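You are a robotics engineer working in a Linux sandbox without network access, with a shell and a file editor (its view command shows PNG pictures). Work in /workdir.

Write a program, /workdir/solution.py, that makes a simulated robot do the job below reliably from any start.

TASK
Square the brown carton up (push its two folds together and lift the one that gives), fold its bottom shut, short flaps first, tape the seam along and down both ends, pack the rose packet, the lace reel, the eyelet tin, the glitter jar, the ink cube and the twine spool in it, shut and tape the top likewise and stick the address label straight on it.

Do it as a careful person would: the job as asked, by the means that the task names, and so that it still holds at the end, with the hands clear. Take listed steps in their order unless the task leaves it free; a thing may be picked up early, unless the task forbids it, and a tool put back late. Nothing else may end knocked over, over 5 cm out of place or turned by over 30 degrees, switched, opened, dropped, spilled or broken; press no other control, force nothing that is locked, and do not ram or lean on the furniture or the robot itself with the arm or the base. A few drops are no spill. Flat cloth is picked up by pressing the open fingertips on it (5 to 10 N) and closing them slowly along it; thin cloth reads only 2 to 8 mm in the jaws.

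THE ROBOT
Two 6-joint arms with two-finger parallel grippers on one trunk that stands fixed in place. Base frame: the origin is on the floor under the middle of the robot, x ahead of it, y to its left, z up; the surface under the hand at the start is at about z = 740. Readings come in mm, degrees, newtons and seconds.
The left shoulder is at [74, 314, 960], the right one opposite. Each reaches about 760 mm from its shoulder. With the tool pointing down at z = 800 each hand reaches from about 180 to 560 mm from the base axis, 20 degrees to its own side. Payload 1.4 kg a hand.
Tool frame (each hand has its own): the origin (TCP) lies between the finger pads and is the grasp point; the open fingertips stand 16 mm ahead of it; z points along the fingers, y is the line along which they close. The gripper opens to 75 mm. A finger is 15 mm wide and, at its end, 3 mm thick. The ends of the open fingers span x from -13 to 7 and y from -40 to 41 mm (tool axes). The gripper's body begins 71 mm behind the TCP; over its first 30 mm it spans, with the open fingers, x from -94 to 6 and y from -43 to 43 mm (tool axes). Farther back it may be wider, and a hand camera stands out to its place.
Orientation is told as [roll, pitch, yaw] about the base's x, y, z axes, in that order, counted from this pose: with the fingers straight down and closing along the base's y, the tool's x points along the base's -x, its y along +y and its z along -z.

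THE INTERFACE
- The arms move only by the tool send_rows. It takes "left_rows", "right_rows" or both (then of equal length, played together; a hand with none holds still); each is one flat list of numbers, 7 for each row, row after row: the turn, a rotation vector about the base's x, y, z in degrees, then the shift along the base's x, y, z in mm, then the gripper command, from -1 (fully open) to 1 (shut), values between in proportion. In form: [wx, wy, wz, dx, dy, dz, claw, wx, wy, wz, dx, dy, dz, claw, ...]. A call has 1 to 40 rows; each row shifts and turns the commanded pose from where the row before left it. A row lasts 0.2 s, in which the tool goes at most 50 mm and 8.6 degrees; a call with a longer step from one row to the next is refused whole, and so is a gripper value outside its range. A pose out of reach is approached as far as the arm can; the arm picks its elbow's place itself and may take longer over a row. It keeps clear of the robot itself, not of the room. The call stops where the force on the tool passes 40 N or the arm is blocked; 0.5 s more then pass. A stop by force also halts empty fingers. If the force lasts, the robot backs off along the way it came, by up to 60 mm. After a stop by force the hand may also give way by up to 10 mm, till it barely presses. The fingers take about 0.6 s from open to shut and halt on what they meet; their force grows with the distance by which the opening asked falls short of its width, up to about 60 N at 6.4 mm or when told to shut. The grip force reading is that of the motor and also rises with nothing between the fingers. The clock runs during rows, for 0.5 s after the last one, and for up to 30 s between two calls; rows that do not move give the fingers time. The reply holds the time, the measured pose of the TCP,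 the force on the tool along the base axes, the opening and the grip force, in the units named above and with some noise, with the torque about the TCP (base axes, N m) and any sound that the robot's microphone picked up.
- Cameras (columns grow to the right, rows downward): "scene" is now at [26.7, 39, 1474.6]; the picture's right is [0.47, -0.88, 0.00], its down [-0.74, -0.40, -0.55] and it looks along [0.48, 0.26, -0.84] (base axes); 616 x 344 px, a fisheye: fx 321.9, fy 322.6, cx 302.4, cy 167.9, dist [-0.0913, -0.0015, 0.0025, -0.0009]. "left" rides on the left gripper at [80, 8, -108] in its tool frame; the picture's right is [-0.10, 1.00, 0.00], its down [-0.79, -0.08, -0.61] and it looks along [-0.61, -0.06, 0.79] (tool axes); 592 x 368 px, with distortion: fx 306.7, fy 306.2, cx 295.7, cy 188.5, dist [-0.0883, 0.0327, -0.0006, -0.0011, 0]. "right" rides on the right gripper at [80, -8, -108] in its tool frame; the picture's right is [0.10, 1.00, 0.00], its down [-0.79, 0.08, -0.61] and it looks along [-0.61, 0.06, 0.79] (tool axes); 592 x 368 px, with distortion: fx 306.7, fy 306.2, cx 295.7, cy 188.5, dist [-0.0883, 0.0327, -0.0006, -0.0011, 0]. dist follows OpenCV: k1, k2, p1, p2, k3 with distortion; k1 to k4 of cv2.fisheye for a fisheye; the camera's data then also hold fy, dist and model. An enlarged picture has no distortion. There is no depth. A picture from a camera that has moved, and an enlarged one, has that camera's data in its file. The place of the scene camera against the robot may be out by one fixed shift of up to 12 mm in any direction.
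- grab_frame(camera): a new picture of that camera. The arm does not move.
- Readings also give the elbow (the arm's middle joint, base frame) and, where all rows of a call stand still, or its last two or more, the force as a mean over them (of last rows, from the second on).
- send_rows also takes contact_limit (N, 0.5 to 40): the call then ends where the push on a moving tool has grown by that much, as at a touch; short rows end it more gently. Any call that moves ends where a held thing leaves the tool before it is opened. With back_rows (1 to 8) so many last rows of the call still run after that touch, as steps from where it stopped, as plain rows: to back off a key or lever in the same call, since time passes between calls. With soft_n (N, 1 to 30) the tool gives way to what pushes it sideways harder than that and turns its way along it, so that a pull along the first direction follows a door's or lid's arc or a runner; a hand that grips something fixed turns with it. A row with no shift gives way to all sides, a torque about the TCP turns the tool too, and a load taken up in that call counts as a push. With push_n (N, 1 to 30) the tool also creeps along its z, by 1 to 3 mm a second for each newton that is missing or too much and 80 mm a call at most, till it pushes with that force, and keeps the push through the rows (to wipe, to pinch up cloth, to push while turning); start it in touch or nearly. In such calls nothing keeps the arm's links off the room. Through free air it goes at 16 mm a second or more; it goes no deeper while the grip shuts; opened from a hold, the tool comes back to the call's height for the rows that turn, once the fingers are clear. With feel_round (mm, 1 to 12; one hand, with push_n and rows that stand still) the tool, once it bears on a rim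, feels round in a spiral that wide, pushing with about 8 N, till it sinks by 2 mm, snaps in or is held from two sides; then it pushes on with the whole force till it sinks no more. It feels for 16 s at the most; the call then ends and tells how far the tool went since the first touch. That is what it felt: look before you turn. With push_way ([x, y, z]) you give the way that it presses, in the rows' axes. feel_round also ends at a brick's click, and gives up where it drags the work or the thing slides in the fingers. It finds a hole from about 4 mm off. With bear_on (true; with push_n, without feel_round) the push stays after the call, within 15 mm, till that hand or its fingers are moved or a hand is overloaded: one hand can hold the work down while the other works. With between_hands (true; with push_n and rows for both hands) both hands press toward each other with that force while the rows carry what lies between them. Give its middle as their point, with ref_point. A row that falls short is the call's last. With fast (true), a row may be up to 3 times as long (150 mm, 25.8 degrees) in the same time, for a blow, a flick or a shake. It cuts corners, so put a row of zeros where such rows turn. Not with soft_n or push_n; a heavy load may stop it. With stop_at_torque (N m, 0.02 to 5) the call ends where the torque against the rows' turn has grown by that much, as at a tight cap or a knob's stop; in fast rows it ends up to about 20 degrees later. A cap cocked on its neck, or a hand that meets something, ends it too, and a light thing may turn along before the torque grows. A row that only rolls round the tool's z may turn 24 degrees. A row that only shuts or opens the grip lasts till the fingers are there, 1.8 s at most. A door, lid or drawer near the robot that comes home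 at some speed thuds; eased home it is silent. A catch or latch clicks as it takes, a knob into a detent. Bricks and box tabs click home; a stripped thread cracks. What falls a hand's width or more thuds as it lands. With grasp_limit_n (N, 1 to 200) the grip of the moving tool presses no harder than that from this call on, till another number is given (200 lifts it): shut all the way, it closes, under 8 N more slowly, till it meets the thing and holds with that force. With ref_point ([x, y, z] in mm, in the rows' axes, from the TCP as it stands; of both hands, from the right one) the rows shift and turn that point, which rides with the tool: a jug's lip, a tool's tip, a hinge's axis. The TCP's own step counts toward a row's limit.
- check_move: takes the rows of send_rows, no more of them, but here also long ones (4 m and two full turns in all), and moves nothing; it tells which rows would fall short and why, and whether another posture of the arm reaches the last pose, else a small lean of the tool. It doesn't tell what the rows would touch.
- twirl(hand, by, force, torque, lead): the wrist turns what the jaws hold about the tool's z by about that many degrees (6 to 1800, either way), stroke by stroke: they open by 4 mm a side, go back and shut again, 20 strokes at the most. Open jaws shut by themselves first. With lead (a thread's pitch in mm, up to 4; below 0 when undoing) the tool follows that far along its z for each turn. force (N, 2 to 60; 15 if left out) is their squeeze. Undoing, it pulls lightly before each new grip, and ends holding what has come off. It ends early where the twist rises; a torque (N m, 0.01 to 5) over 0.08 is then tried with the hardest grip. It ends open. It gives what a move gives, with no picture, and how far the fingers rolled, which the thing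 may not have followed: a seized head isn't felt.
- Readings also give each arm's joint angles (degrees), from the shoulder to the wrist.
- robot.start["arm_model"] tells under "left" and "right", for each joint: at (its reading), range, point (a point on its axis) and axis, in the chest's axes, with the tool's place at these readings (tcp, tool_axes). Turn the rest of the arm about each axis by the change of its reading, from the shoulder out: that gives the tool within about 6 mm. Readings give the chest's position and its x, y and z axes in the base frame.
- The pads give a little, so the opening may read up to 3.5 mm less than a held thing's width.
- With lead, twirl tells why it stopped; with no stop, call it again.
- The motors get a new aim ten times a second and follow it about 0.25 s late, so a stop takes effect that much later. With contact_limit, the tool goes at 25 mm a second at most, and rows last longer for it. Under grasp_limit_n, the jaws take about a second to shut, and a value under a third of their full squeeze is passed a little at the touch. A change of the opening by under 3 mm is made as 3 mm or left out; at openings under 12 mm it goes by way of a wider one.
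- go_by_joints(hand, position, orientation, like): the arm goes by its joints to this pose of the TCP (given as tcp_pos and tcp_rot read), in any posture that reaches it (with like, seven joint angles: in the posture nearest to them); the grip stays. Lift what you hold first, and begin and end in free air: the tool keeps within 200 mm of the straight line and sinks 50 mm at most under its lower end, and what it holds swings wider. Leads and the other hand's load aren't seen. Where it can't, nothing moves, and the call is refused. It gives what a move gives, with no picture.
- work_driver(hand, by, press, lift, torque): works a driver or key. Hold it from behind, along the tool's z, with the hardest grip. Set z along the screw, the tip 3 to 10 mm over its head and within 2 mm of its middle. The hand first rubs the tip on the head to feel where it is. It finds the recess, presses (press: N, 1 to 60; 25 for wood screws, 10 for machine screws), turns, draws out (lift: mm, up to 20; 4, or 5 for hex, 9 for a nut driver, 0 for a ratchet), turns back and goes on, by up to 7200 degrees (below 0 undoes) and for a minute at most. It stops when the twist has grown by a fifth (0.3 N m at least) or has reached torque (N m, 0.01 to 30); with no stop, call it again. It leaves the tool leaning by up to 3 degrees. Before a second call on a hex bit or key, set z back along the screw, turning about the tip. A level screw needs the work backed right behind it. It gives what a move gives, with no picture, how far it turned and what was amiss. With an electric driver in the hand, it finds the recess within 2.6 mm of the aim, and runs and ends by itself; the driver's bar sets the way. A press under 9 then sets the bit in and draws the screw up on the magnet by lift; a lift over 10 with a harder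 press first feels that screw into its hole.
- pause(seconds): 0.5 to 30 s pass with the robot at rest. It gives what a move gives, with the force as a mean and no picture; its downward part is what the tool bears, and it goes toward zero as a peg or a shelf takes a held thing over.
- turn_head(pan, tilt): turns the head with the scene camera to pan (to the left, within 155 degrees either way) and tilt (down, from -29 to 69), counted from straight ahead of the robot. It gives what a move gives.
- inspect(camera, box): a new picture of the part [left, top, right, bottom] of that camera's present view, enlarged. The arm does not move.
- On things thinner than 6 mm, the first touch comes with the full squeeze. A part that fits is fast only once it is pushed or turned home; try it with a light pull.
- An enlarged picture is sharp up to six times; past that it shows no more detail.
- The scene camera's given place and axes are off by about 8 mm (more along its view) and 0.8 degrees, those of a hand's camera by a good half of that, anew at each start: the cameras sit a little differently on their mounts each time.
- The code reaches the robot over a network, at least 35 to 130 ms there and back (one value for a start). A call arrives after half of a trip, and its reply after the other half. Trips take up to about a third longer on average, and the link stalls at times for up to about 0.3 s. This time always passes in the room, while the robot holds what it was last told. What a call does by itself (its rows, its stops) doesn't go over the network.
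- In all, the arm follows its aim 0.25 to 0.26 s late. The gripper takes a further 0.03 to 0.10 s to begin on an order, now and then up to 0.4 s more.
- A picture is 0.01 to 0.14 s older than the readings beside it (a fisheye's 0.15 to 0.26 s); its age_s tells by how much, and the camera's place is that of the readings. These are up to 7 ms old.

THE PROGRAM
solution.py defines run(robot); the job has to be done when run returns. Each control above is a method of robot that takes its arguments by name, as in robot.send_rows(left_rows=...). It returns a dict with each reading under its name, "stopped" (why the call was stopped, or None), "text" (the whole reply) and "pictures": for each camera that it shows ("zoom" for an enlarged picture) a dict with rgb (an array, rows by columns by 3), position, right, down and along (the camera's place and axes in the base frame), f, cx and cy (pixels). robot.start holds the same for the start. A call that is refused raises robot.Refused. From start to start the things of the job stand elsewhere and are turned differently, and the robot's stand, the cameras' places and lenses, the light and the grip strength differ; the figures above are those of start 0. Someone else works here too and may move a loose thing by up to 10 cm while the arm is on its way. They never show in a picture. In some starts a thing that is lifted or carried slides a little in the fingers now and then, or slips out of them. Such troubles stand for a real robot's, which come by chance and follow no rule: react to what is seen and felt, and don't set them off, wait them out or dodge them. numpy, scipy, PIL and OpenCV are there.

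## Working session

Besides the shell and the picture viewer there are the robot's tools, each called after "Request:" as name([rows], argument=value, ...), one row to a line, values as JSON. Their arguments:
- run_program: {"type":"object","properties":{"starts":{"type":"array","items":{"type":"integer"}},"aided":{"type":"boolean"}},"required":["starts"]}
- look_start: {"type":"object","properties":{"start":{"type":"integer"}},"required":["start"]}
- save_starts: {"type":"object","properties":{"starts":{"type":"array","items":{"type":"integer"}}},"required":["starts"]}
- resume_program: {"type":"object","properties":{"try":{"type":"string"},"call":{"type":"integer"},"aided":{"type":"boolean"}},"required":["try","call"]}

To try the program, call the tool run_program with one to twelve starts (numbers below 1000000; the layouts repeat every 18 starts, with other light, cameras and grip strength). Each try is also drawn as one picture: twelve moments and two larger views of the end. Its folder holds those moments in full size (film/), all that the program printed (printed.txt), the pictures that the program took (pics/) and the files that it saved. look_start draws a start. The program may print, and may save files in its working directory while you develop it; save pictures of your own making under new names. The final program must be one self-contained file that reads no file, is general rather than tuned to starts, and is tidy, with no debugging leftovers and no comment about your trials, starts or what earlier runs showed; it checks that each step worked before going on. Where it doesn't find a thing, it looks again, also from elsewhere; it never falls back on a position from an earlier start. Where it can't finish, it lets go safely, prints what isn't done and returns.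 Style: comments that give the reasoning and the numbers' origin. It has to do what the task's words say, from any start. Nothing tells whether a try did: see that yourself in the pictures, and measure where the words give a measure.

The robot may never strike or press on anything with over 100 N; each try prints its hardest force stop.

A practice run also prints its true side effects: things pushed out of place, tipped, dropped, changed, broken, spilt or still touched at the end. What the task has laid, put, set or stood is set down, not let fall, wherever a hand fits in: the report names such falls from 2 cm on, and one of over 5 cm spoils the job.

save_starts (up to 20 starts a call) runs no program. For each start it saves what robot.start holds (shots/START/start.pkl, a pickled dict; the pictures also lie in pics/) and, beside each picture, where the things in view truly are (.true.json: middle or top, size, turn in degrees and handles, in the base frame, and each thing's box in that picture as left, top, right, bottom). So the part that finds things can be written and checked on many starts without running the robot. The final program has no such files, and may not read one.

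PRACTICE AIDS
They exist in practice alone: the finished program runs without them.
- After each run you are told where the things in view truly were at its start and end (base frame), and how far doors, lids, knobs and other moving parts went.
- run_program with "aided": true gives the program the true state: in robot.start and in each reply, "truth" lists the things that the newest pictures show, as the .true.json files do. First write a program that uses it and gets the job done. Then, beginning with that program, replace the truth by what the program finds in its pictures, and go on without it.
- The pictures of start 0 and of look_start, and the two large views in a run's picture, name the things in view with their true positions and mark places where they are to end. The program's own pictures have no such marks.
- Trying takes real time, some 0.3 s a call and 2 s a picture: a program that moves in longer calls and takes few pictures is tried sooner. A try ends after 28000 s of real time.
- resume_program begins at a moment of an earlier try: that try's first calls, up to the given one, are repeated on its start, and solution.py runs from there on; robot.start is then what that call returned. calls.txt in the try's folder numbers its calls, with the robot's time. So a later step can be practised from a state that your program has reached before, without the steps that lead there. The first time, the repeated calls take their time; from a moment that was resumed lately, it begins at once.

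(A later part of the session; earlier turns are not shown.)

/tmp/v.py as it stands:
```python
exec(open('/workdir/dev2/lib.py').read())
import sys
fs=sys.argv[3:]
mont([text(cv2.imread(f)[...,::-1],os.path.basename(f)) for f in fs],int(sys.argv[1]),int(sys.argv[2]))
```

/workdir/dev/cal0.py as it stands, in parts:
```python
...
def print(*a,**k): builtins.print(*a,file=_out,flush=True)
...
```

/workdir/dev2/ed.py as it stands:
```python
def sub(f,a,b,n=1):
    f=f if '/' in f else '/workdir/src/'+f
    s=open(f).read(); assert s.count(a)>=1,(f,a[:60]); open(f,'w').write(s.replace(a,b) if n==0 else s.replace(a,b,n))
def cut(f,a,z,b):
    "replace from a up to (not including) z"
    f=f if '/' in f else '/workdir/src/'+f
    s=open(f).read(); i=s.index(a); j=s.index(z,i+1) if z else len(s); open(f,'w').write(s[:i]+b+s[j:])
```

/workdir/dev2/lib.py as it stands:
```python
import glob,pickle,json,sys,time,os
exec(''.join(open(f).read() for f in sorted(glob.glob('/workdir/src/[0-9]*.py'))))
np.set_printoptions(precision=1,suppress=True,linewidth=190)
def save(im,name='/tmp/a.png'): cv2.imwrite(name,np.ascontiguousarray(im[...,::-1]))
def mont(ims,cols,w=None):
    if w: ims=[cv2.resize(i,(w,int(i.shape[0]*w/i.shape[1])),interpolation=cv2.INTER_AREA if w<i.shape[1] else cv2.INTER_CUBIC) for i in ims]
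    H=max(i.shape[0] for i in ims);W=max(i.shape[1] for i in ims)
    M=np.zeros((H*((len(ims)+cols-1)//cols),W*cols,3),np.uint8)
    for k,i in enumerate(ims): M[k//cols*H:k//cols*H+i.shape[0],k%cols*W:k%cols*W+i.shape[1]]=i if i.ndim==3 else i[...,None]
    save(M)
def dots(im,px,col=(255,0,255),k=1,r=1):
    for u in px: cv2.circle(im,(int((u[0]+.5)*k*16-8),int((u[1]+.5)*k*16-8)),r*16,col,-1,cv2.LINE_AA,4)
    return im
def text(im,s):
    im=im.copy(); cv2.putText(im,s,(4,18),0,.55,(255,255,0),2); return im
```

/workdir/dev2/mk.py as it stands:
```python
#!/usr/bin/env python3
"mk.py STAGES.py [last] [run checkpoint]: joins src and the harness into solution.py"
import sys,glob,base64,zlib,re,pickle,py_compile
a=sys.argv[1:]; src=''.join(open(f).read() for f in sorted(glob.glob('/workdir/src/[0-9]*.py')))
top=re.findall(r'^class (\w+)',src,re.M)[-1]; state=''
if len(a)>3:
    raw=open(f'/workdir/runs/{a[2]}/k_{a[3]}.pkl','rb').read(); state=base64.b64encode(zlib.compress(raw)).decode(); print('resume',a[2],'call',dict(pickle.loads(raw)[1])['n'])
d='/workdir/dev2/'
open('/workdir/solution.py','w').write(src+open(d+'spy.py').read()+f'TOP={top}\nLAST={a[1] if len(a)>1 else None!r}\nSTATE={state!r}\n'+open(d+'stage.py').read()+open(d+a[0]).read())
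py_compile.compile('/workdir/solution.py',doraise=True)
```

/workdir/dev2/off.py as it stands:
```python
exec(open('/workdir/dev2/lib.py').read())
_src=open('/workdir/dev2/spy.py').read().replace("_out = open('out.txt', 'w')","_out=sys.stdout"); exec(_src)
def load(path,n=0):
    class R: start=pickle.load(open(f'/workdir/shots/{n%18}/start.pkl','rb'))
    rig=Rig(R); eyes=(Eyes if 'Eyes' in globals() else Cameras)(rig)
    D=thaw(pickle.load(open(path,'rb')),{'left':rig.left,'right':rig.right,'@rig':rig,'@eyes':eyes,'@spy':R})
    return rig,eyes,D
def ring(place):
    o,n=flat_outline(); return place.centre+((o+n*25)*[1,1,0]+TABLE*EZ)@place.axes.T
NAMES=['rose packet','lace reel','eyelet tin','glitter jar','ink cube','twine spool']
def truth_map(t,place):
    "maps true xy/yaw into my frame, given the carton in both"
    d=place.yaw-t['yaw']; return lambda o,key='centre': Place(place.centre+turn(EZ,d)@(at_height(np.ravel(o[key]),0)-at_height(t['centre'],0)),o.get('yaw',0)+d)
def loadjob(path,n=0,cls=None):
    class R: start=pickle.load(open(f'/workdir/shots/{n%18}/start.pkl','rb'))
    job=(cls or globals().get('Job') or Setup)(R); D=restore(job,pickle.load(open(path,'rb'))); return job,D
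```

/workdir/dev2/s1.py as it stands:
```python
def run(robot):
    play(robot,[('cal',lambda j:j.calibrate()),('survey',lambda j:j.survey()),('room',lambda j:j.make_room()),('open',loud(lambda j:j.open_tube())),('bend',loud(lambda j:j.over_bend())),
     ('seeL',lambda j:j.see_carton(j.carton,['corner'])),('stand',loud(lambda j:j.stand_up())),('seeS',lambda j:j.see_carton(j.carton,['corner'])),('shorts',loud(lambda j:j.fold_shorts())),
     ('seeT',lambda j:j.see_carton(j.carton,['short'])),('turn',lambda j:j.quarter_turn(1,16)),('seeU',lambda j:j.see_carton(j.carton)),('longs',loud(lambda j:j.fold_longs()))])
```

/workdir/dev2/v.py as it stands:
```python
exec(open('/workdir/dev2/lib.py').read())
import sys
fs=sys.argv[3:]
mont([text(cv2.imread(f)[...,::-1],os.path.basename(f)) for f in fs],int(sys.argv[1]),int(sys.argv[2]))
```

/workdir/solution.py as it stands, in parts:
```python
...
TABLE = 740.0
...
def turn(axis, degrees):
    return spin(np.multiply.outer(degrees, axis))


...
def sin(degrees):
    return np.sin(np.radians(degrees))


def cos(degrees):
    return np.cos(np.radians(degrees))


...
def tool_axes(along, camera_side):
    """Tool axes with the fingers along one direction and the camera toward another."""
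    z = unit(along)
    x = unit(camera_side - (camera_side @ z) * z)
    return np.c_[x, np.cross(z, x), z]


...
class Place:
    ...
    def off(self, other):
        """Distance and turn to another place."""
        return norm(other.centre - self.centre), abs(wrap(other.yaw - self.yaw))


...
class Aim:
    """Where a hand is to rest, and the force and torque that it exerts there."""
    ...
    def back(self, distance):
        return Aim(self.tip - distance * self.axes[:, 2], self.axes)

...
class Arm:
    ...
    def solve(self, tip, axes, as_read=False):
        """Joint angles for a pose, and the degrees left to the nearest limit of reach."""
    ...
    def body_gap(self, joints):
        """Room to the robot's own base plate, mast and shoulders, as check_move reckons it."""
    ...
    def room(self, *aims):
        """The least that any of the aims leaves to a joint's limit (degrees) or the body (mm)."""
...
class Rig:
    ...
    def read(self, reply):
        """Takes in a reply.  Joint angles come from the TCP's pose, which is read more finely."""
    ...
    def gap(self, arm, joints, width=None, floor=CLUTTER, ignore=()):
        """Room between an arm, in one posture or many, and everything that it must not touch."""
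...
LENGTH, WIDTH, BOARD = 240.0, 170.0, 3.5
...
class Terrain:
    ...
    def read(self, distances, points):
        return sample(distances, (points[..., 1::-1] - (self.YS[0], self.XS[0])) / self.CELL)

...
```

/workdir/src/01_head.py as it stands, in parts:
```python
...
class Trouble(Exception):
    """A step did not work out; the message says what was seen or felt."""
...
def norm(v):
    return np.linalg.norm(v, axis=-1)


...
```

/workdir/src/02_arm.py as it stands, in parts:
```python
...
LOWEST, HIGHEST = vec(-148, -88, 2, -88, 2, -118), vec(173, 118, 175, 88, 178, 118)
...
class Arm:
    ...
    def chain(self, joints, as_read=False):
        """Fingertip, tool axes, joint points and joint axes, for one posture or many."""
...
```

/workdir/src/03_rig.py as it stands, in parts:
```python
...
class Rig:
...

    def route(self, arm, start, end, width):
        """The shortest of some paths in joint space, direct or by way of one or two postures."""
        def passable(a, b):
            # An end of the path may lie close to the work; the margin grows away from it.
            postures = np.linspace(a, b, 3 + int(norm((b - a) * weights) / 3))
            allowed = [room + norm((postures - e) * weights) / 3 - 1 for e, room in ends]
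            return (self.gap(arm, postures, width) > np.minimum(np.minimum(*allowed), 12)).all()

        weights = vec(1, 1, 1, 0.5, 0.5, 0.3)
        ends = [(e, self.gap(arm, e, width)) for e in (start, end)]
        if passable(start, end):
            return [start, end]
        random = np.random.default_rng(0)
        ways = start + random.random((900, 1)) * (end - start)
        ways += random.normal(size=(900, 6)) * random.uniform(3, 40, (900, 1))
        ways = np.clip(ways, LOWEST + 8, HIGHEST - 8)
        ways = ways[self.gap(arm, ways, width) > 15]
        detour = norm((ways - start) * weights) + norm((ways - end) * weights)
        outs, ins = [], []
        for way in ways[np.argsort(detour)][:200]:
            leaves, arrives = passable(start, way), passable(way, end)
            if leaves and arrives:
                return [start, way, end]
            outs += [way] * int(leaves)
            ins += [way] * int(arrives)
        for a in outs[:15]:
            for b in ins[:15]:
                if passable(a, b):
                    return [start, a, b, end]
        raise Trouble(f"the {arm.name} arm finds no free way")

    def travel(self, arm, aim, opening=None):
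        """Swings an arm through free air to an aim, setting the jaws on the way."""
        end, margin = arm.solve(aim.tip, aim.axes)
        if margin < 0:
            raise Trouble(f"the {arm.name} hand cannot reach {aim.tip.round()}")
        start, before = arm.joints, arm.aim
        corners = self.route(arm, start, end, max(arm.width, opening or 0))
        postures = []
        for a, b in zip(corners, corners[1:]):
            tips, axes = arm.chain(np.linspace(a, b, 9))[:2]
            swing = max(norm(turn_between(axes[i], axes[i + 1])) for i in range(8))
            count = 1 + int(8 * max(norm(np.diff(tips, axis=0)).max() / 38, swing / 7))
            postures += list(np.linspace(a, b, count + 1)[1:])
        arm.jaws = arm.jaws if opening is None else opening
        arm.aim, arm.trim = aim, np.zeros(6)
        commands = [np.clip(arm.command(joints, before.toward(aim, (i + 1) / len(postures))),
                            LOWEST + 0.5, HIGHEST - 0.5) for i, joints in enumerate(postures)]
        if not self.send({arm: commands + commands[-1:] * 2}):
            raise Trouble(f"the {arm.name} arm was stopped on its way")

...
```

```bash
cd /workdir; tail -30 runs/062_start0/out.txt; cat > /tmp/t.py <<'E'
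exec(open('/workdir/dev2/off.py').read())
job,D=loadjob('/workdir/runs/062_start0/k_seeL.pkl',0,Folding)
rig=job.rig; arm=job.left
place, corner = job.carton.place, job.carton.corner
print(place.centre,place.yaw,corner, job.work)
tip = place(20 + WIDTH * cos(corner), -110, TABLE + WIDTH * sin(corner) + 1.5 * BOARD)
flat = tool_axes(place.v * cos(50) + place.u * sin(50), -place.u)
aim=Aim(tip, turn(-place.u, 18) @ flat)
for b in (0,26,52,70,90):
    a=aim.back(b); q,m=arm.solve(a.tip,a.axes); print(b,a.tip,q,m,'body',arm.body_gap(q),'gap',rig.gap(arm,q,48),rig.gap(arm,q,75),rig.gap(arm,q,48,ignore=['carton']), arm.room(a))
print(arm.joints, rig.gap(arm,arm.joints,48), arm.width)
E
python3 /tmp/t.py; sed -n '/^def run/,$p' runs/027_start0/solution.py; cat runs/027_start0/out.txt | head -40
```

```text
  @ a32 160 t289 [392.0, 40.0, 744.0] -89.0 1 lw=31 | l [0.1 0.5 0.3] F[ 2.  6. 12.] w0.0 | r [0.9 6.9 2.2] F[-0. -5. -0.] w75.0
    f 161 r [ 372.3 -172.7  863.2] F[ 0.   4.7 -1.6] lag[-0.2  2.1  1.2] read[-4. -4.  0.] w75.0 l [379.7 156.1 741.3] F[ -0.   -3.5 -10. ] lag[0.3 0.2 1.2] read[3. 2. 6.] w0.0
  @ a45 162 t291 [391.0, 40.0, 746.0] -89.0 2 lw=41 | l [0.3 0.2 1.2] F[3. 2. 6.] w0.0 | r [-0.2  2.1  1.2] F[-4. -4.  0.] w75.0
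    f 163 r [ 372.4 -137.1  890.2] F[ 0.   3.6 -1.7] lag[0.8 2.5 1.7] read[-5. -4. -0.] w75.0 l [379.7 156.1 741.3] F[ -0.   -2.8 -10. ] lag[0.1 0.5 1. ] read[-1.  1.  7.] w0.0
  @ a60 164 t294 [392.0, 39.0, 744.0] -89.0 1 lw=58.3 | l [0.1 0.5 1. ] F[-1.  1.  7.] w0.0 | r [0.8 2.5 1.7] F[-5. -4. -0.] w75.0
    f 165 r [372.6 -51.1 910. ] F[ 0.   2.4 -1.8] lag[-0.2  1.6  2.3] read[-2. -3. -1.] w75.0 l [381.1 154.4 746. ] F[-0. -2.  0.] lag[-0.1  4.2 -1.6] read[0. 1. 0.] w0.0
  @ square 166 t298 [390.0, 41.0, 747.0] -91.0 2 lw=90.1 | l [-0.1  4.2 -1.6] F[0. 1. 0.] w0.0 | r [-0.2  1.6  2.3] F[-2. -3. -1.] w75.0
== open call 166 t298
    f 167 r [382.6 -57.8 884.8] F[0. 0. 0.] lag[-2.4 -0.6  3.3] read[ 1. -1.  3.] w75.0 l [380.9  66.4 746. ] F[0. 0. 0.] lag[ 1.6  5.3 -3.1] read[-1.  3.  0.] w0.0
  @ bent 168 t302 [400.0, -44.0, 743.0] -88.0 1 lw=120.2 rw=120.2 | l [ 1.6  5.3 -3.1] F[-1.  3.  0.] w0.0 | r [-2.4 -0.6  3.3] F[ 1. -1.  3.] w75.0
    f 169 l [381.   96.4 754. ] F[0. 0. 0.] lag[ 0.2 -0.2 -0.4] read[ 0. -0. -1.] w0.0
    f 170 l [381.4 280.4 920. ] F[0. 0. 0.] lag[-1.   0.4 -1.4] read[ 4.  1. -0.] w0.0
    f 171 r [382.6 -58.2 862.2] F[  0.   0. -10.] lag[1.1 2.7 0.2] read[-4. -2.  4.] w75.0
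  @ held 173 t322 [404.0, -74.0, 742.0] -87.0 0 rw=135 | l [-0.9  0.7 -1.2] F[ 1.  0. -1.] w0.0 | r [1.  2.9 0.2] F[-1.  0.  6.] w75.0
    f 174 r [382.6 -58.5 914.6] F[0. 0. 0.] lag[-0.6 -0.   0.3] read[-4. -3. -2.] w75.0
    f 175 r [382.6 -73.5 944.6] F[0. 0. 0.] lag[-0.3 -0.   0.2] read[-0. -0. -2.] w75.0
    f 176 r [ 382.2 -203.5  944.6] F[0. 0. 0.] lag[0.1 1.1 2.2] read[4. 0. 1.] w75.0
== bend call 176 t329
  see 180 [400.5 -76.9] -88.3 corner 93.6 [0.5 0.7] [1.5 0.2] score 0.98 off 10 2
  @ seen 181 t336
== seeL call 181 t336
  File "solution.py", line 1902, in <lambda>
  File "solution.py", line 1711, in stand_up
  File "solution.py", line 1685, in pinch
  File "solution.py", line 523, in travel
  File "solution.py", line 515, in route
<run_path>.Trouble: the left arm finds no free way
  @ fail 182 t336
== fail call 182 t336
real 196
[400.5 -76.9   0. ] -88.32904407940921 93.6321802831181 [395. -10.   0.]
0 [290.8 -89.3 914.9] [ 73.4  21.3 147.5 -65.7 112.9 -70. ] 22.341851673597063 body 21.350477579750248 gap -6.917021408466596 -6.917021408466596 21.350477579750248 20.347461301864264
26 [274.3 -69.8 920.1] [ 75.5  16.7 152.8 -66.1 115.  -69.4] 21.872271282046142 body 23.89134479538626 gap 5.748160511420389 12.122111966246905 23.89134479538626 20.774288838080786
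52 [257.8 -50.4 925.2] [ 78.1  11.6 157.9 -65.8 117.5 -68.8] 17.101524520591767 body 29.348109834926618 gap 13.422258260284678 23.99565506323367 29.348109834926618 17.101524520591767
70 [246.4 -36.9 928.8] [ 80.1   7.7 161.2 -64.9 119.5 -68.2] 13.807901034135881 body 33.1266762614498 gap 22.923297982036843 31.122328863780062 33.1266762614498 13.807901034135881
90 [233.8 -22.  932.8] [ 82.7   2.9 164.6 -63.2 122.  -67.5] 10.384762216238244 body 37.32508340203083 gap 34.640575542051245 37.32508340203083 37.32508340203083 10.384762216238244
[-64.6   0.3  85.2  79.7  90.3   0.4] 157.44886373627872 0.0
def run(robot):
    b=CBot(robot); b.st('a'); P=cframe(b); U=P(1,0,0)-P(0,0,0); V=P(0,1,0)-P(0,0,0)
    b.tgo('right',b.tip('right')+[0,-150,0],rpy(20,-20,0)); park(b,['right'])
    al=np.radians(38); R=rot(-U,12)@frame(np.cos(al)*V+np.sin(al)*U,x=np.sin(al)*V-np.cos(al)*U)
    tip=P(20,-137+30,913)
    b.tj('left',P(-30,-170,990),rot(-U,10)@R,-.3); b.st('b',['left'],True)
    exact(b,'left',tip-55*R[:,2],R); b.st('c',['left'],True); b.pic('left',tag='cl')
    b.tgo('left',tip,step=10); b.st('d',['left'],True)
    b.tplay({'left':[(*b.tc['left'],1)]*6},grasp_limit_n=20); b.st('e',['left'],True); print(b.last['left_grasp_force'])
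    C0=P(0,0,828); R0=rot(-U,12)
    rel=R0.T@(tip-C0)*0+(tip-C0); Rrel=R0.T@R
    def at(p,yaw,C): 
        M=rot(EZ,yaw)@rot(-U,p); return C+M@rel,M@Rrel
    for p,yaw in ((12,0),(25,0),(45,10),(65,35),(85,70),(90,92)):
        a=np.radians(p); C=A(400,-40,740+137*np.sin(a)+88*np.cos(a)+min(30,p-12))
        b.tgo('left',*at(p,yaw,C),step=15,turn=4); b.st(f'p{p}',['left'],True)
    for dz in (20,10,0,-4):
        b.tgo('left',*at(90,92,A(400,-40,877+dz)),step=5); b.st(f'z{dz}',['left'])
    b.tplay({'left':[(*b.tc['left'],-.2)]*4}); b.st('o',['left'],True)
    b.tby('left',-50*b.tc['left'][1][:,2],step=10); b.st('q',['left'],True)

a t114 [410.0, -51.0, 742.0] -92.0 0 bw=86.4 lw=93.6 rw=93.6
b t126 [409.0, -51.0, 742.0] -91.0 0 bw=98.5 lw=81.5 rw=81.5 | l [239.8 -14.5 987.5] e [-1.3  0.6 -2.6] F [1.2, 2.7, -1.2] w 48.5
c t128 [409.0, -51.0, 742.0] -91.0 0 bw=98.5 lw=81.5 rw=81.5 | l [261.2 -31.  921.9] e [-2.6  1.  -1.5] F [-0.6, -0.6, -0.4] w 48.5
d t130 [409.0, -51.0, 742.0] -91.0 0 bw=98.5 lw=81.5 rw=81.5 | l [302.  -66.4 913.6] e [-0.4  0.8  0.6] F [-0.2, 2.1, -0.5] w 48.5
e t135 [409.0, -50.0, 742.0] -92.0 0 bbf=-8.7 bw=99.6 lw=80.4 rw=80.4 | l [302.5 -69.4 920.9] e [ 0.1 -2.2  7.9] F [0.7, 0.4, 2.8] w 3.2
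20.3
p12 t137 [384.0, -37.0, 766.0] -91.0 11 bbf=-0.7 bw=99.3 lw=80.7 rw=80.7 | l [312.  -56.6 955.4] e [-0.4  0.3 -4.6] F [-0.2, -0.4, -3.6] w 3.0
p25 t138 [359.0, -37.0, 804.0] -92.0 25 bw=99.3 rw=80.7 | l [ 334.8  -55.8 1006.8] e [-3.4  2.1 -6.1] F [0.4, -0.3, 0.0] w 3.0
p45 t140 [334.0, -48.0, 860.0] -82.0 45 bw=99.2 rw=80.8 ftf=1.3 | l [ 383.8  -60.3 1060.1] e [-3.6  1.7 -4.8] F [-2.8, 4.4, -3.5] w 3.0
p65 t143 [333.0, -81.0, 886.0] -57.0 63 bbf=-1 bw=99.2 lw=80.8 rw=80.8 | l [ 434.8  -37.7 1061.1] e [-2.7  1.8 -3.2] F [-5.3, 5.8, -5.1] w 3.0
p85 t146 [365.0, -115.0, 892.0] -22.0 82 bbf=-2.2 bw=99.2 lw=80.8 rw=80.8 | l [ 444.6   24.8 1025.7] e [-2.2  2.4 -2.5] F [-4.1, 4.3, -4.6] w 3.0
p90 t148 [397.0, -120.0, 889.0] 0.0 87 bbf=-2.4 bw=99.2 lw=80.8 rw=80.8 | l [ 418.4   46.5 1010.8] e [-1.6  1.5 -3.2] F [-0.8, 2.6, -3.5] w 3.0
z20 t149 [396.0, -119.0, 879.0] 0.0 86 bbf=-2.4 bw=99.2 lw=80.8 rw=80.8 | l [ 417.6   48.2 1001.2] e [-2.4  3.2 -2.8] F [1.0, -0.9, -0.2] w 3.0
z10 t150 [398.0, -122.0, 877.0] 0.0 89 bbf=-0.9 bw=99.6 lw=80.4 rw=80.4 | l [418.6  47.3 992.5] e [-1.4  2.3 -1.5] F [-0.9, -0.2, -1.5] w 3.0
z0 t152 [398.0, -123.0, 876.0] 0.0 90 bw=99.8 lw=80.2 rw=80.2 | l [419.2  47.9 986.9] e [-0.8  2.9  2.9] F [0.1, -2.3, 8.8] w 3.0
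z-4 t152 [398.0, -124.0, 876.0] 0.0 90 bw=99.9 lw=80.1 rw=80.1 | l [419.9  48.2 986.3] e [-0.1  3.2  6.3] F [-1.5, -0.8, 12.0] w 3.2
o t155 [398.0, -124.0, 876.0] 0.0 90 bw=99.9 lw=80.1 rw=80.1 | l [419.7  48.5 986.4] e [-0.3  3.5  6.4] F [0.4, -0.5, 1.3] w 45.2
q t157 [398.0, -124.0, 876.0] 0.0 90 bw=99.9 lw=80.1 rw=80.1 | l [ 389.1   44.2 1018.2] e [-0.2 -0.8 -1.2] F [2.1, -3.2, 1.3] w 45.2
```

```bash
cd /workdir/dev2; cat > /tmp/e.py <<'E'
exec(open('/workdir/dev2/ed.py').read())
cut('03_rig.py','    def route(','    def travel(','''    def route(self, arm, start, end, width):
        """A free path in joint space: trees grow from both ends till they meet, then corners are cut."""
        def apart(a, b):
            return norm((a - b) * (1, 1, 1, 0.5, 0.5, 0.3))

        def passable(a, b):
            # An end of the path may lie close to the work; the margin grows away from it.
            postures = np.linspace(a, b, 3 + int(apart(a, b) / 2.5))
            allowed = [room + apart(postures, e) / 3 - 1 for e, room in ends]
            return (self.gap(arm, postures, width) > np.minimum(np.minimum(*allowed), 12)).all()

        def nearest(paths, posture):
            return paths[np.argmin(apart(np.array([path[-1] for path in paths]), posture))]

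        ends = [(e, self.gap(arm, e, width)) for e in (start, end)]
        if passable(start, end):
            return [start, end]
        random, trees = np.random.default_rng(0), ([[start]], [[end]])
        for i in range(3000):
            own, other = trees[i % 2], trees[1 - i % 2]
            target = start + random.random() * (end - start) + random.normal(size=6) * random.uniform(3, 45)
            target = np.clip(target, LOWEST + 6, HIGHEST - 6)
            path = nearest(own, target)
            way = path[-1] + (target - path[-1]) * min(1, random.uniform(5, 30) / apart(target, path[-1]))
            if passable(path[-1], way):
                own.append(path + [way])
                if passable(way, nearest(other, way)[-1]):
                    corners = (own[-1] + nearest(other, way)[::-1])[::-1 if i % 2 else 1]
                    break
        else:
            raise Trouble(f"the {arm.name} arm finds no free way")
        for _ in range(40):
            i = random.integers(1, max(len(corners) - 1, 2))
            if len(corners) > 2 and passable(corners[i - 1], corners[i + 1]):
                del corners[i]
            elif len(corners) > 2:
                way = corners[i] + random.uniform(0.1, 0.5) * (corners[i + random.choice((-1, 1))] - corners[i])
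                if passable(corners[i - 1], way) and passable(way, corners[i + 1]):
                    corners[i] = way
        return corners

''')
E
python3 /tmp/e.py; cat >> /tmp/t.py <<'E'
for b in (52,70):
    a=aim.back(b); q=arm.solve(a.tip,a.axes)[0]; t=time.time(); c=rig.route(arm,arm.joints,q,48); print(time.time()-t); print(np.array(c)); print(arm.chain(np.array(c))[0])
E
python3 /tmp/t.py | tail -24
```

```text
[400.5 -76.9   0. ] -88.32904407940921 93.6321802831181 [395. -10.   0.]
0 [290.8 -89.3 914.9] [ 73.4  21.3 147.5 -65.7 112.9 -70. ] 22.341851673597063 body 21.350477579750248 gap -6.917021408466596 -6.917021408466596 21.350477579750248 20.347461301864264
26 [274.3 -69.8 920.1] [ 75.5  16.7 152.8 -66.1 115.  -69.4] 21.872271282046142 body 23.89134479538626 gap 5.748160511420389 12.122111966246905 23.89134479538626 20.774288838080786
52 [257.8 -50.4 925.2] [ 78.1  11.6 157.9 -65.8 117.5 -68.8] 17.101524520591767 body 29.348109834926618 gap 13.422258260284678 23.99565506323367 29.348109834926618 17.101524520591767
70 [246.4 -36.9 928.8] [ 80.1   7.7 161.2 -64.9 119.5 -68.2] 13.807901034135881 body 33.1266762614498 gap 22.923297982036843 31.122328863780062 33.1266762614498 13.807901034135881
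90 [233.8 -22.  932.8] [ 82.7   2.9 164.6 -63.2 122.  -67.5] 10.384762216238244 body 37.32508340203083 gap 34.640575542051245 37.32508340203083 37.32508340203083 10.384762216238244
[-64.6   0.3  85.2  79.7  90.3   0.4] 157.44886373627872 0.0
1.058685302734375
[[-64.6   0.3  85.2  79.7  90.3   0.4]
 [ 53.3   2.2 132.1 -21.2 112.8 -41.1]
 [ 78.3   6.2 145.6 -45.9 116.8 -53.7]
 [ 78.1  11.6 157.9 -65.8 117.5 -68.8]]
[[ 179.6  556.7 1046. ]
 [ 404.5   -0.4  980.9]
 [ 256.9  -90.5  952.5]
 [ 257.8  -50.4  925.2]]
0.5839886665344238
[[-64.6   0.3  85.2  79.7  90.3   0.4]
 [ 76.8   7.8 151.8 -64.8 114.5 -70.6]
 [ 80.1   7.7 161.2 -64.9 119.5 -68.2]]
[[ 179.6  556.7 1046. ]
 [ 265.4  -81.3  983.4]
 [ 246.4  -36.9  928.8]]
```

```bash
cd /workdir/dev2; ./mk.py s1.py longs 062_start0 seeL
```

```text
resume 062_start0 call 181
```

Request:
resume_program(try="062_start0", call=181, aided=true)

```text
start 0: the program ran to its end; ended at 482 s after 47 calls; force stops 0; side effects: order box back bottom is still touched; order box front bottom is still touched; picture: runs/063_start0/film.png
truly, at the start (base frame, mm): brown carton middle [405.0, 35.0, 742.0], turned -90.0 degrees; rose packet middle [387.0, 220.0, 757.0], turned 75.0 degrees; brown carton inside top [360.0, 35.0, 828.0], turned -90.0 degrees; lace reel middle [267.0, 219.0, 753.0], turned 16.0 degrees; eyelet tin middle [332.0, 386.0, 753.0], turned 11.0 degrees; glitter jar middle [620.0, 325.0, 759.0], turned 45.0 degrees; ink cube middle [603.0, 218.0, 752.0], turned 109.0 degrees; twine spool middle [607.0, 117.0, 759.0], turned -140.0 degrees; address label middle [640.0, -180.0, 815.0], turned -90.0 degrees; brown carton back bottom flap middle [311.0, -135.0, 752.0], turned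 to 0.0 degrees (shut 90.0, open 0.0); brown carton front bottom flap middle [311.0, 35.0, 742.0], turned to 0.0 degrees (shut 90.0, open 0.0); brown carton left bottom flap middle [315.0, 70.0, 749.0], turned to 0.0 degrees (shut 90.0, open 0.0); brown carton back wall middle [405.0, -135.0, 752.0], turned to 178.0 degrees (shut 90.0, open 0.0); brown carton left wall middle [405.0, 70.0, 749.0], turned to 2.0 degrees (shut 90.0, open 0.0); brown carton back top flap middle [499.0, -135.0, 752.0], turned to 0.0 degrees (shut 90.0, open 0.0); second stapler arm middle [417.0, 485.0, 781.0], turned to -0.0 degrees (shut 0.0, open 9.0)
truly, at the end (base frame, mm): brown carton middle [392.0, -92.0, 876.0], turned 1.0 degrees; brown carton inside top [390.0, -5.0, 921.0], turned 1.0 degrees; lace reel middle [267.0, 219.0, 753.0], turned 16.0 degrees; eyelet tin middle [332.0, 386.0, 753.0], turned 11.0 degrees; glitter jar middle [620.0, 325.0, 759.0], turned 45.0 degrees; ink cube middle [603.0, 218.0, 752.0], turned 109.0 degrees; address label middle [640.0, -180.0, 815.0], turned -90.0 degrees; brown carton left bottom flap middle [315.0, -7.0, 918.0], turned to 97.0 degrees (shut 90.0, open 0.0); brown carton left wall middle [272.0, -6.0, 876.0], turned to 87.7 degrees (shut 90.0, open 0.0); brown carton front bottom flap middle [391.0, -49.0, 927.0], turned to 90.4 degrees (shut 90.0, open 0.0); brown carton back bottom flap middle [397.0, 39.0, 927.0], turned to 90.4 degrees (shut 90.0, open 0.0); brown carton back wall middle [396.0, 82.0, 876.0], turned to 92.3 degrees (shut 90.0, open 0.0); brown carton right bottom flap middle [473.0, -2.0, 918.0], turned to 96.8 degrees (shut 90.0, open 0.0); brown carton left top flap middle [272.0, -6.0, 787.0], turned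 to 0.3 degrees (shut 90.0, open 0.0); brown carton front top flap middle [392.0, -92.0, 783.0], turned to 0.2 degrees (shut 90.0, open 0.0); brown carton back top flap middle [396.0, 81.0, 783.0], turned to 1.0 degrees (shut 90.0, open 0.0)
truly, parts that move: brown carton back bottom flap turns from 90 (shut) to 0 (open) degrees: 0 at the start, -12.7 to 90.4 on the way, 90.4 at the end; brown carton front bottom flap turns from 90 (shut) to 0 (open) degrees: 0 at the start, -0.1 to 90.4 on the way, 90.4 at the end; brown carton left bottom flap turns from 90 (shut) to 0 (open) degrees: 0 at the start, 0 to 159.3 on the way, 97 at the end; brown carton back wall turns from 90 (shut) to 0 (open) degrees: 178 at the start, 45 to 178 on the way, 92.3 at the end; brown carton left wall turns from 90 (shut) to 0 (open) degrees: 2 at the start, 2 to 135 on the way, 87.7 at the end; brown carton back top flap turns from 90 (shut) to 0 (open) degrees: 0 at the start, 0 to 1 on the way, 1 at the end; second stapler arm turns from 0 (shut) to 9 (open) degrees: -0 at the start, -0 to -0 on the way, -0 at the end; brown carton left top flap turns from 90 (shut) to 0 (open) degrees: 0 at the start, 0 to 0.3 on the way, 0.3 at the end
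```

```bash
cd /workdir/runs/063_start0; cut -c1-260 out.txt; python3 ../../dev2/v.py 3 600 m*pinched* m*shorts* m*longs* m*astride* c*.png
```

```text
    f 183 l [274.3 -69.8 920.1] F[0. 0. 0.] lag[-1.2 -1.  -1.6] read[ 0.  1. -0.] w48.5
    f 184 l [274.3 -69.8 920.1] F[0. 0. 0.] lag[-0.2 -0.4 -0.3] read[-1. -1.  1.] w48.5
    f 185 l [290.8 -89.3 914.9] F[0. 0. 0.] lag[ 1.1 -0.1  0.2] read[-1.  2. -0.] w48.5
    f 186 l [290.8 -89.3 914.9] F[0. 0. 0.] lag[ 3.1 -3.5 13.1] read[1. 0. 1.] w3.5
  @ pinched 187 t353 bbf=-12.6 | l [ 3.1 -3.5 13.1] F[1. 0. 1.] w3.5
    f 188 l [ 481.4  -24.6 1002. ] F[0.  0.  1.1] lag[-0.1  1.8  0.6] read[-5.  2. -2.] w3.2
    f 189 l [481.4 -24.6 988. ] F[0. 0. 0.] lag[1.3 1.  1.1] read[ 6. -2.  2.] w3.2
    f 190 l [481.4 -24.6 988. ] F[0. 0. 0.] lag[1.3 0.9 0.6] read[-0.  0. -0.] w45.0
    f 191 l [ 481.4   25.4 1030. ] F[0. 0. 0.] lag[-1.   1.5  1.1] read[-5.  1. -3.] w45.0
== stand call 191 t366
  see 194 [398.2  -0.1] -89.8 corner 90.0 [1.1 0.3] [0. 3.] score 0.92 off 10 0
  @ seen 195 t372 [311.0, 3.0, 876.0] -89.0 90
== seeS call 195 t372
    f 198 l [397.9  91.9 869.1] F[-0.   3.2 -1.3] lag[ 1.  -0.9 -2.7] read[-3.  0.  0.] w0.0 r [398.4 -92.2 869.1] F[ 0.  -3.2 -1.3] lag[ 1.1 -0.3  1.1] read[-1.  2.  0.] w0.0
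  @ shorts 200 t404 [311.0, 2.0, 876.0] -89.0 90 rbf=159.1 lbf=159.3 rw=89.7 lw=89.7 | l [ 1.2 -0.8 -2.4] F[-1. -2.  0.] w0.0 | r [ 1.1 -0.6  1. ] F[-2.  1.  1.] w0.0
    f 201 l [398.   59.6 928. ] F[ 0.  -0.  -3.5] lag[-2.6  2.8 -5. ] read[-1.  0. -2.] w0.0 r [398.4 -59.9 928. ] F[-0.   0.  -3.5] lag[-1.9 -3.5 -4.4] read[ 0.  0. -2.] w0.0
    f 202 l [397.9  82.4 980.1] F[0. 0. 0.] lag[-0.5 -0.9 -2.8] read[ 4. -0.  2.] w0.0 r [398.4 -82.7 980.1] F[0. 0. 0.] lag[ 0.6 -0.9 -1.3] read[5. 2. 1.] w0.0
== shorts call 202 t408
  see 205 [398.4  -1.2] -89.7 corner 89.8 [92. 92.] [-1.4  3.3] score 0.91 off 1 0
  @ seen 206 t419 [311.0, 2.0, 876.0] -89.0 90
== seeT call 206 t419
== turn call 214 t444
  see 216 [392.   -9.8] 0.2 corner 87.7 [92.1 92. ] [0.2 1.4] score 0.90 off 3 0
  @ seen 217 t450 [392.0, -92.0, 876.0] 1.0 90
== seeU call 217 t450
    f 220 l [391.9  22.  931.5] F[  0.  -0. -10.] lag[-1.4  6.  -1.7] read[ 1.  5. 14.] w0.0 r [392.1 -41.5 931.5] F[ -0.   0. -10.] lag[-0.6 -6.6 -1. ] read[ 1. -6. 12.] w0.0
  @ longs 221 t464 [392.0, -94.0, 876.0] 1.0 90 fbf=90.4 bbf=90.4 rbf=96.8 lbf=97 rw=87.7 lw=87.7 | l [-1.4  6.  -1.7] F[ 1.  5. 14.] w0.0 | r [-0.6 -6.6 -1. ] F[ 1. -6. 12.] w0.0
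    f 223 l [391.8  59.9 992.7] F[0. 0. 0.] lag[-0.2 -1.5 -2.8] read[-5.  0. -1.] w0.0
    f 224 l [ 320.    -0.6 1010.5] F[0. 0. 0.] lag[-1.7  1.1 -2.5] read[ 3. -4.  2.] w75.0
    f 225 l [320.   -8.6 930.5] F[  0.   0. -14.] lag[ 2.8 -4.   1.9] read[-1.  1. 18.] w75.0
  @ astride 226 t478 [391.0, -90.0, 876.0] 1.0 90 fbf=90.4 lbf=97 lw=87.7 bbf=90.4 rbf=96.8 rw=87.7 | l [ 2.8 -4.   1.9] F[-1.  1. 18.] w75.0 | r [-0.2 -3.  -1. ] F[-1. -2. 10.] w0.0
    f 227 r [392.2 -51.5 956.5] F[0. 0. 0.] lag[ 1.4 -1.3 -0.3] read[-4. -0. -1.] w0.0
    f 228 r [ 392.6 -171.5  996.5] F[0. 0. 0.] lag[ 0.9 -0.6 -0.5] read[-1. -0. -0.] w0.0
== longs call 228 t482
real 206
```

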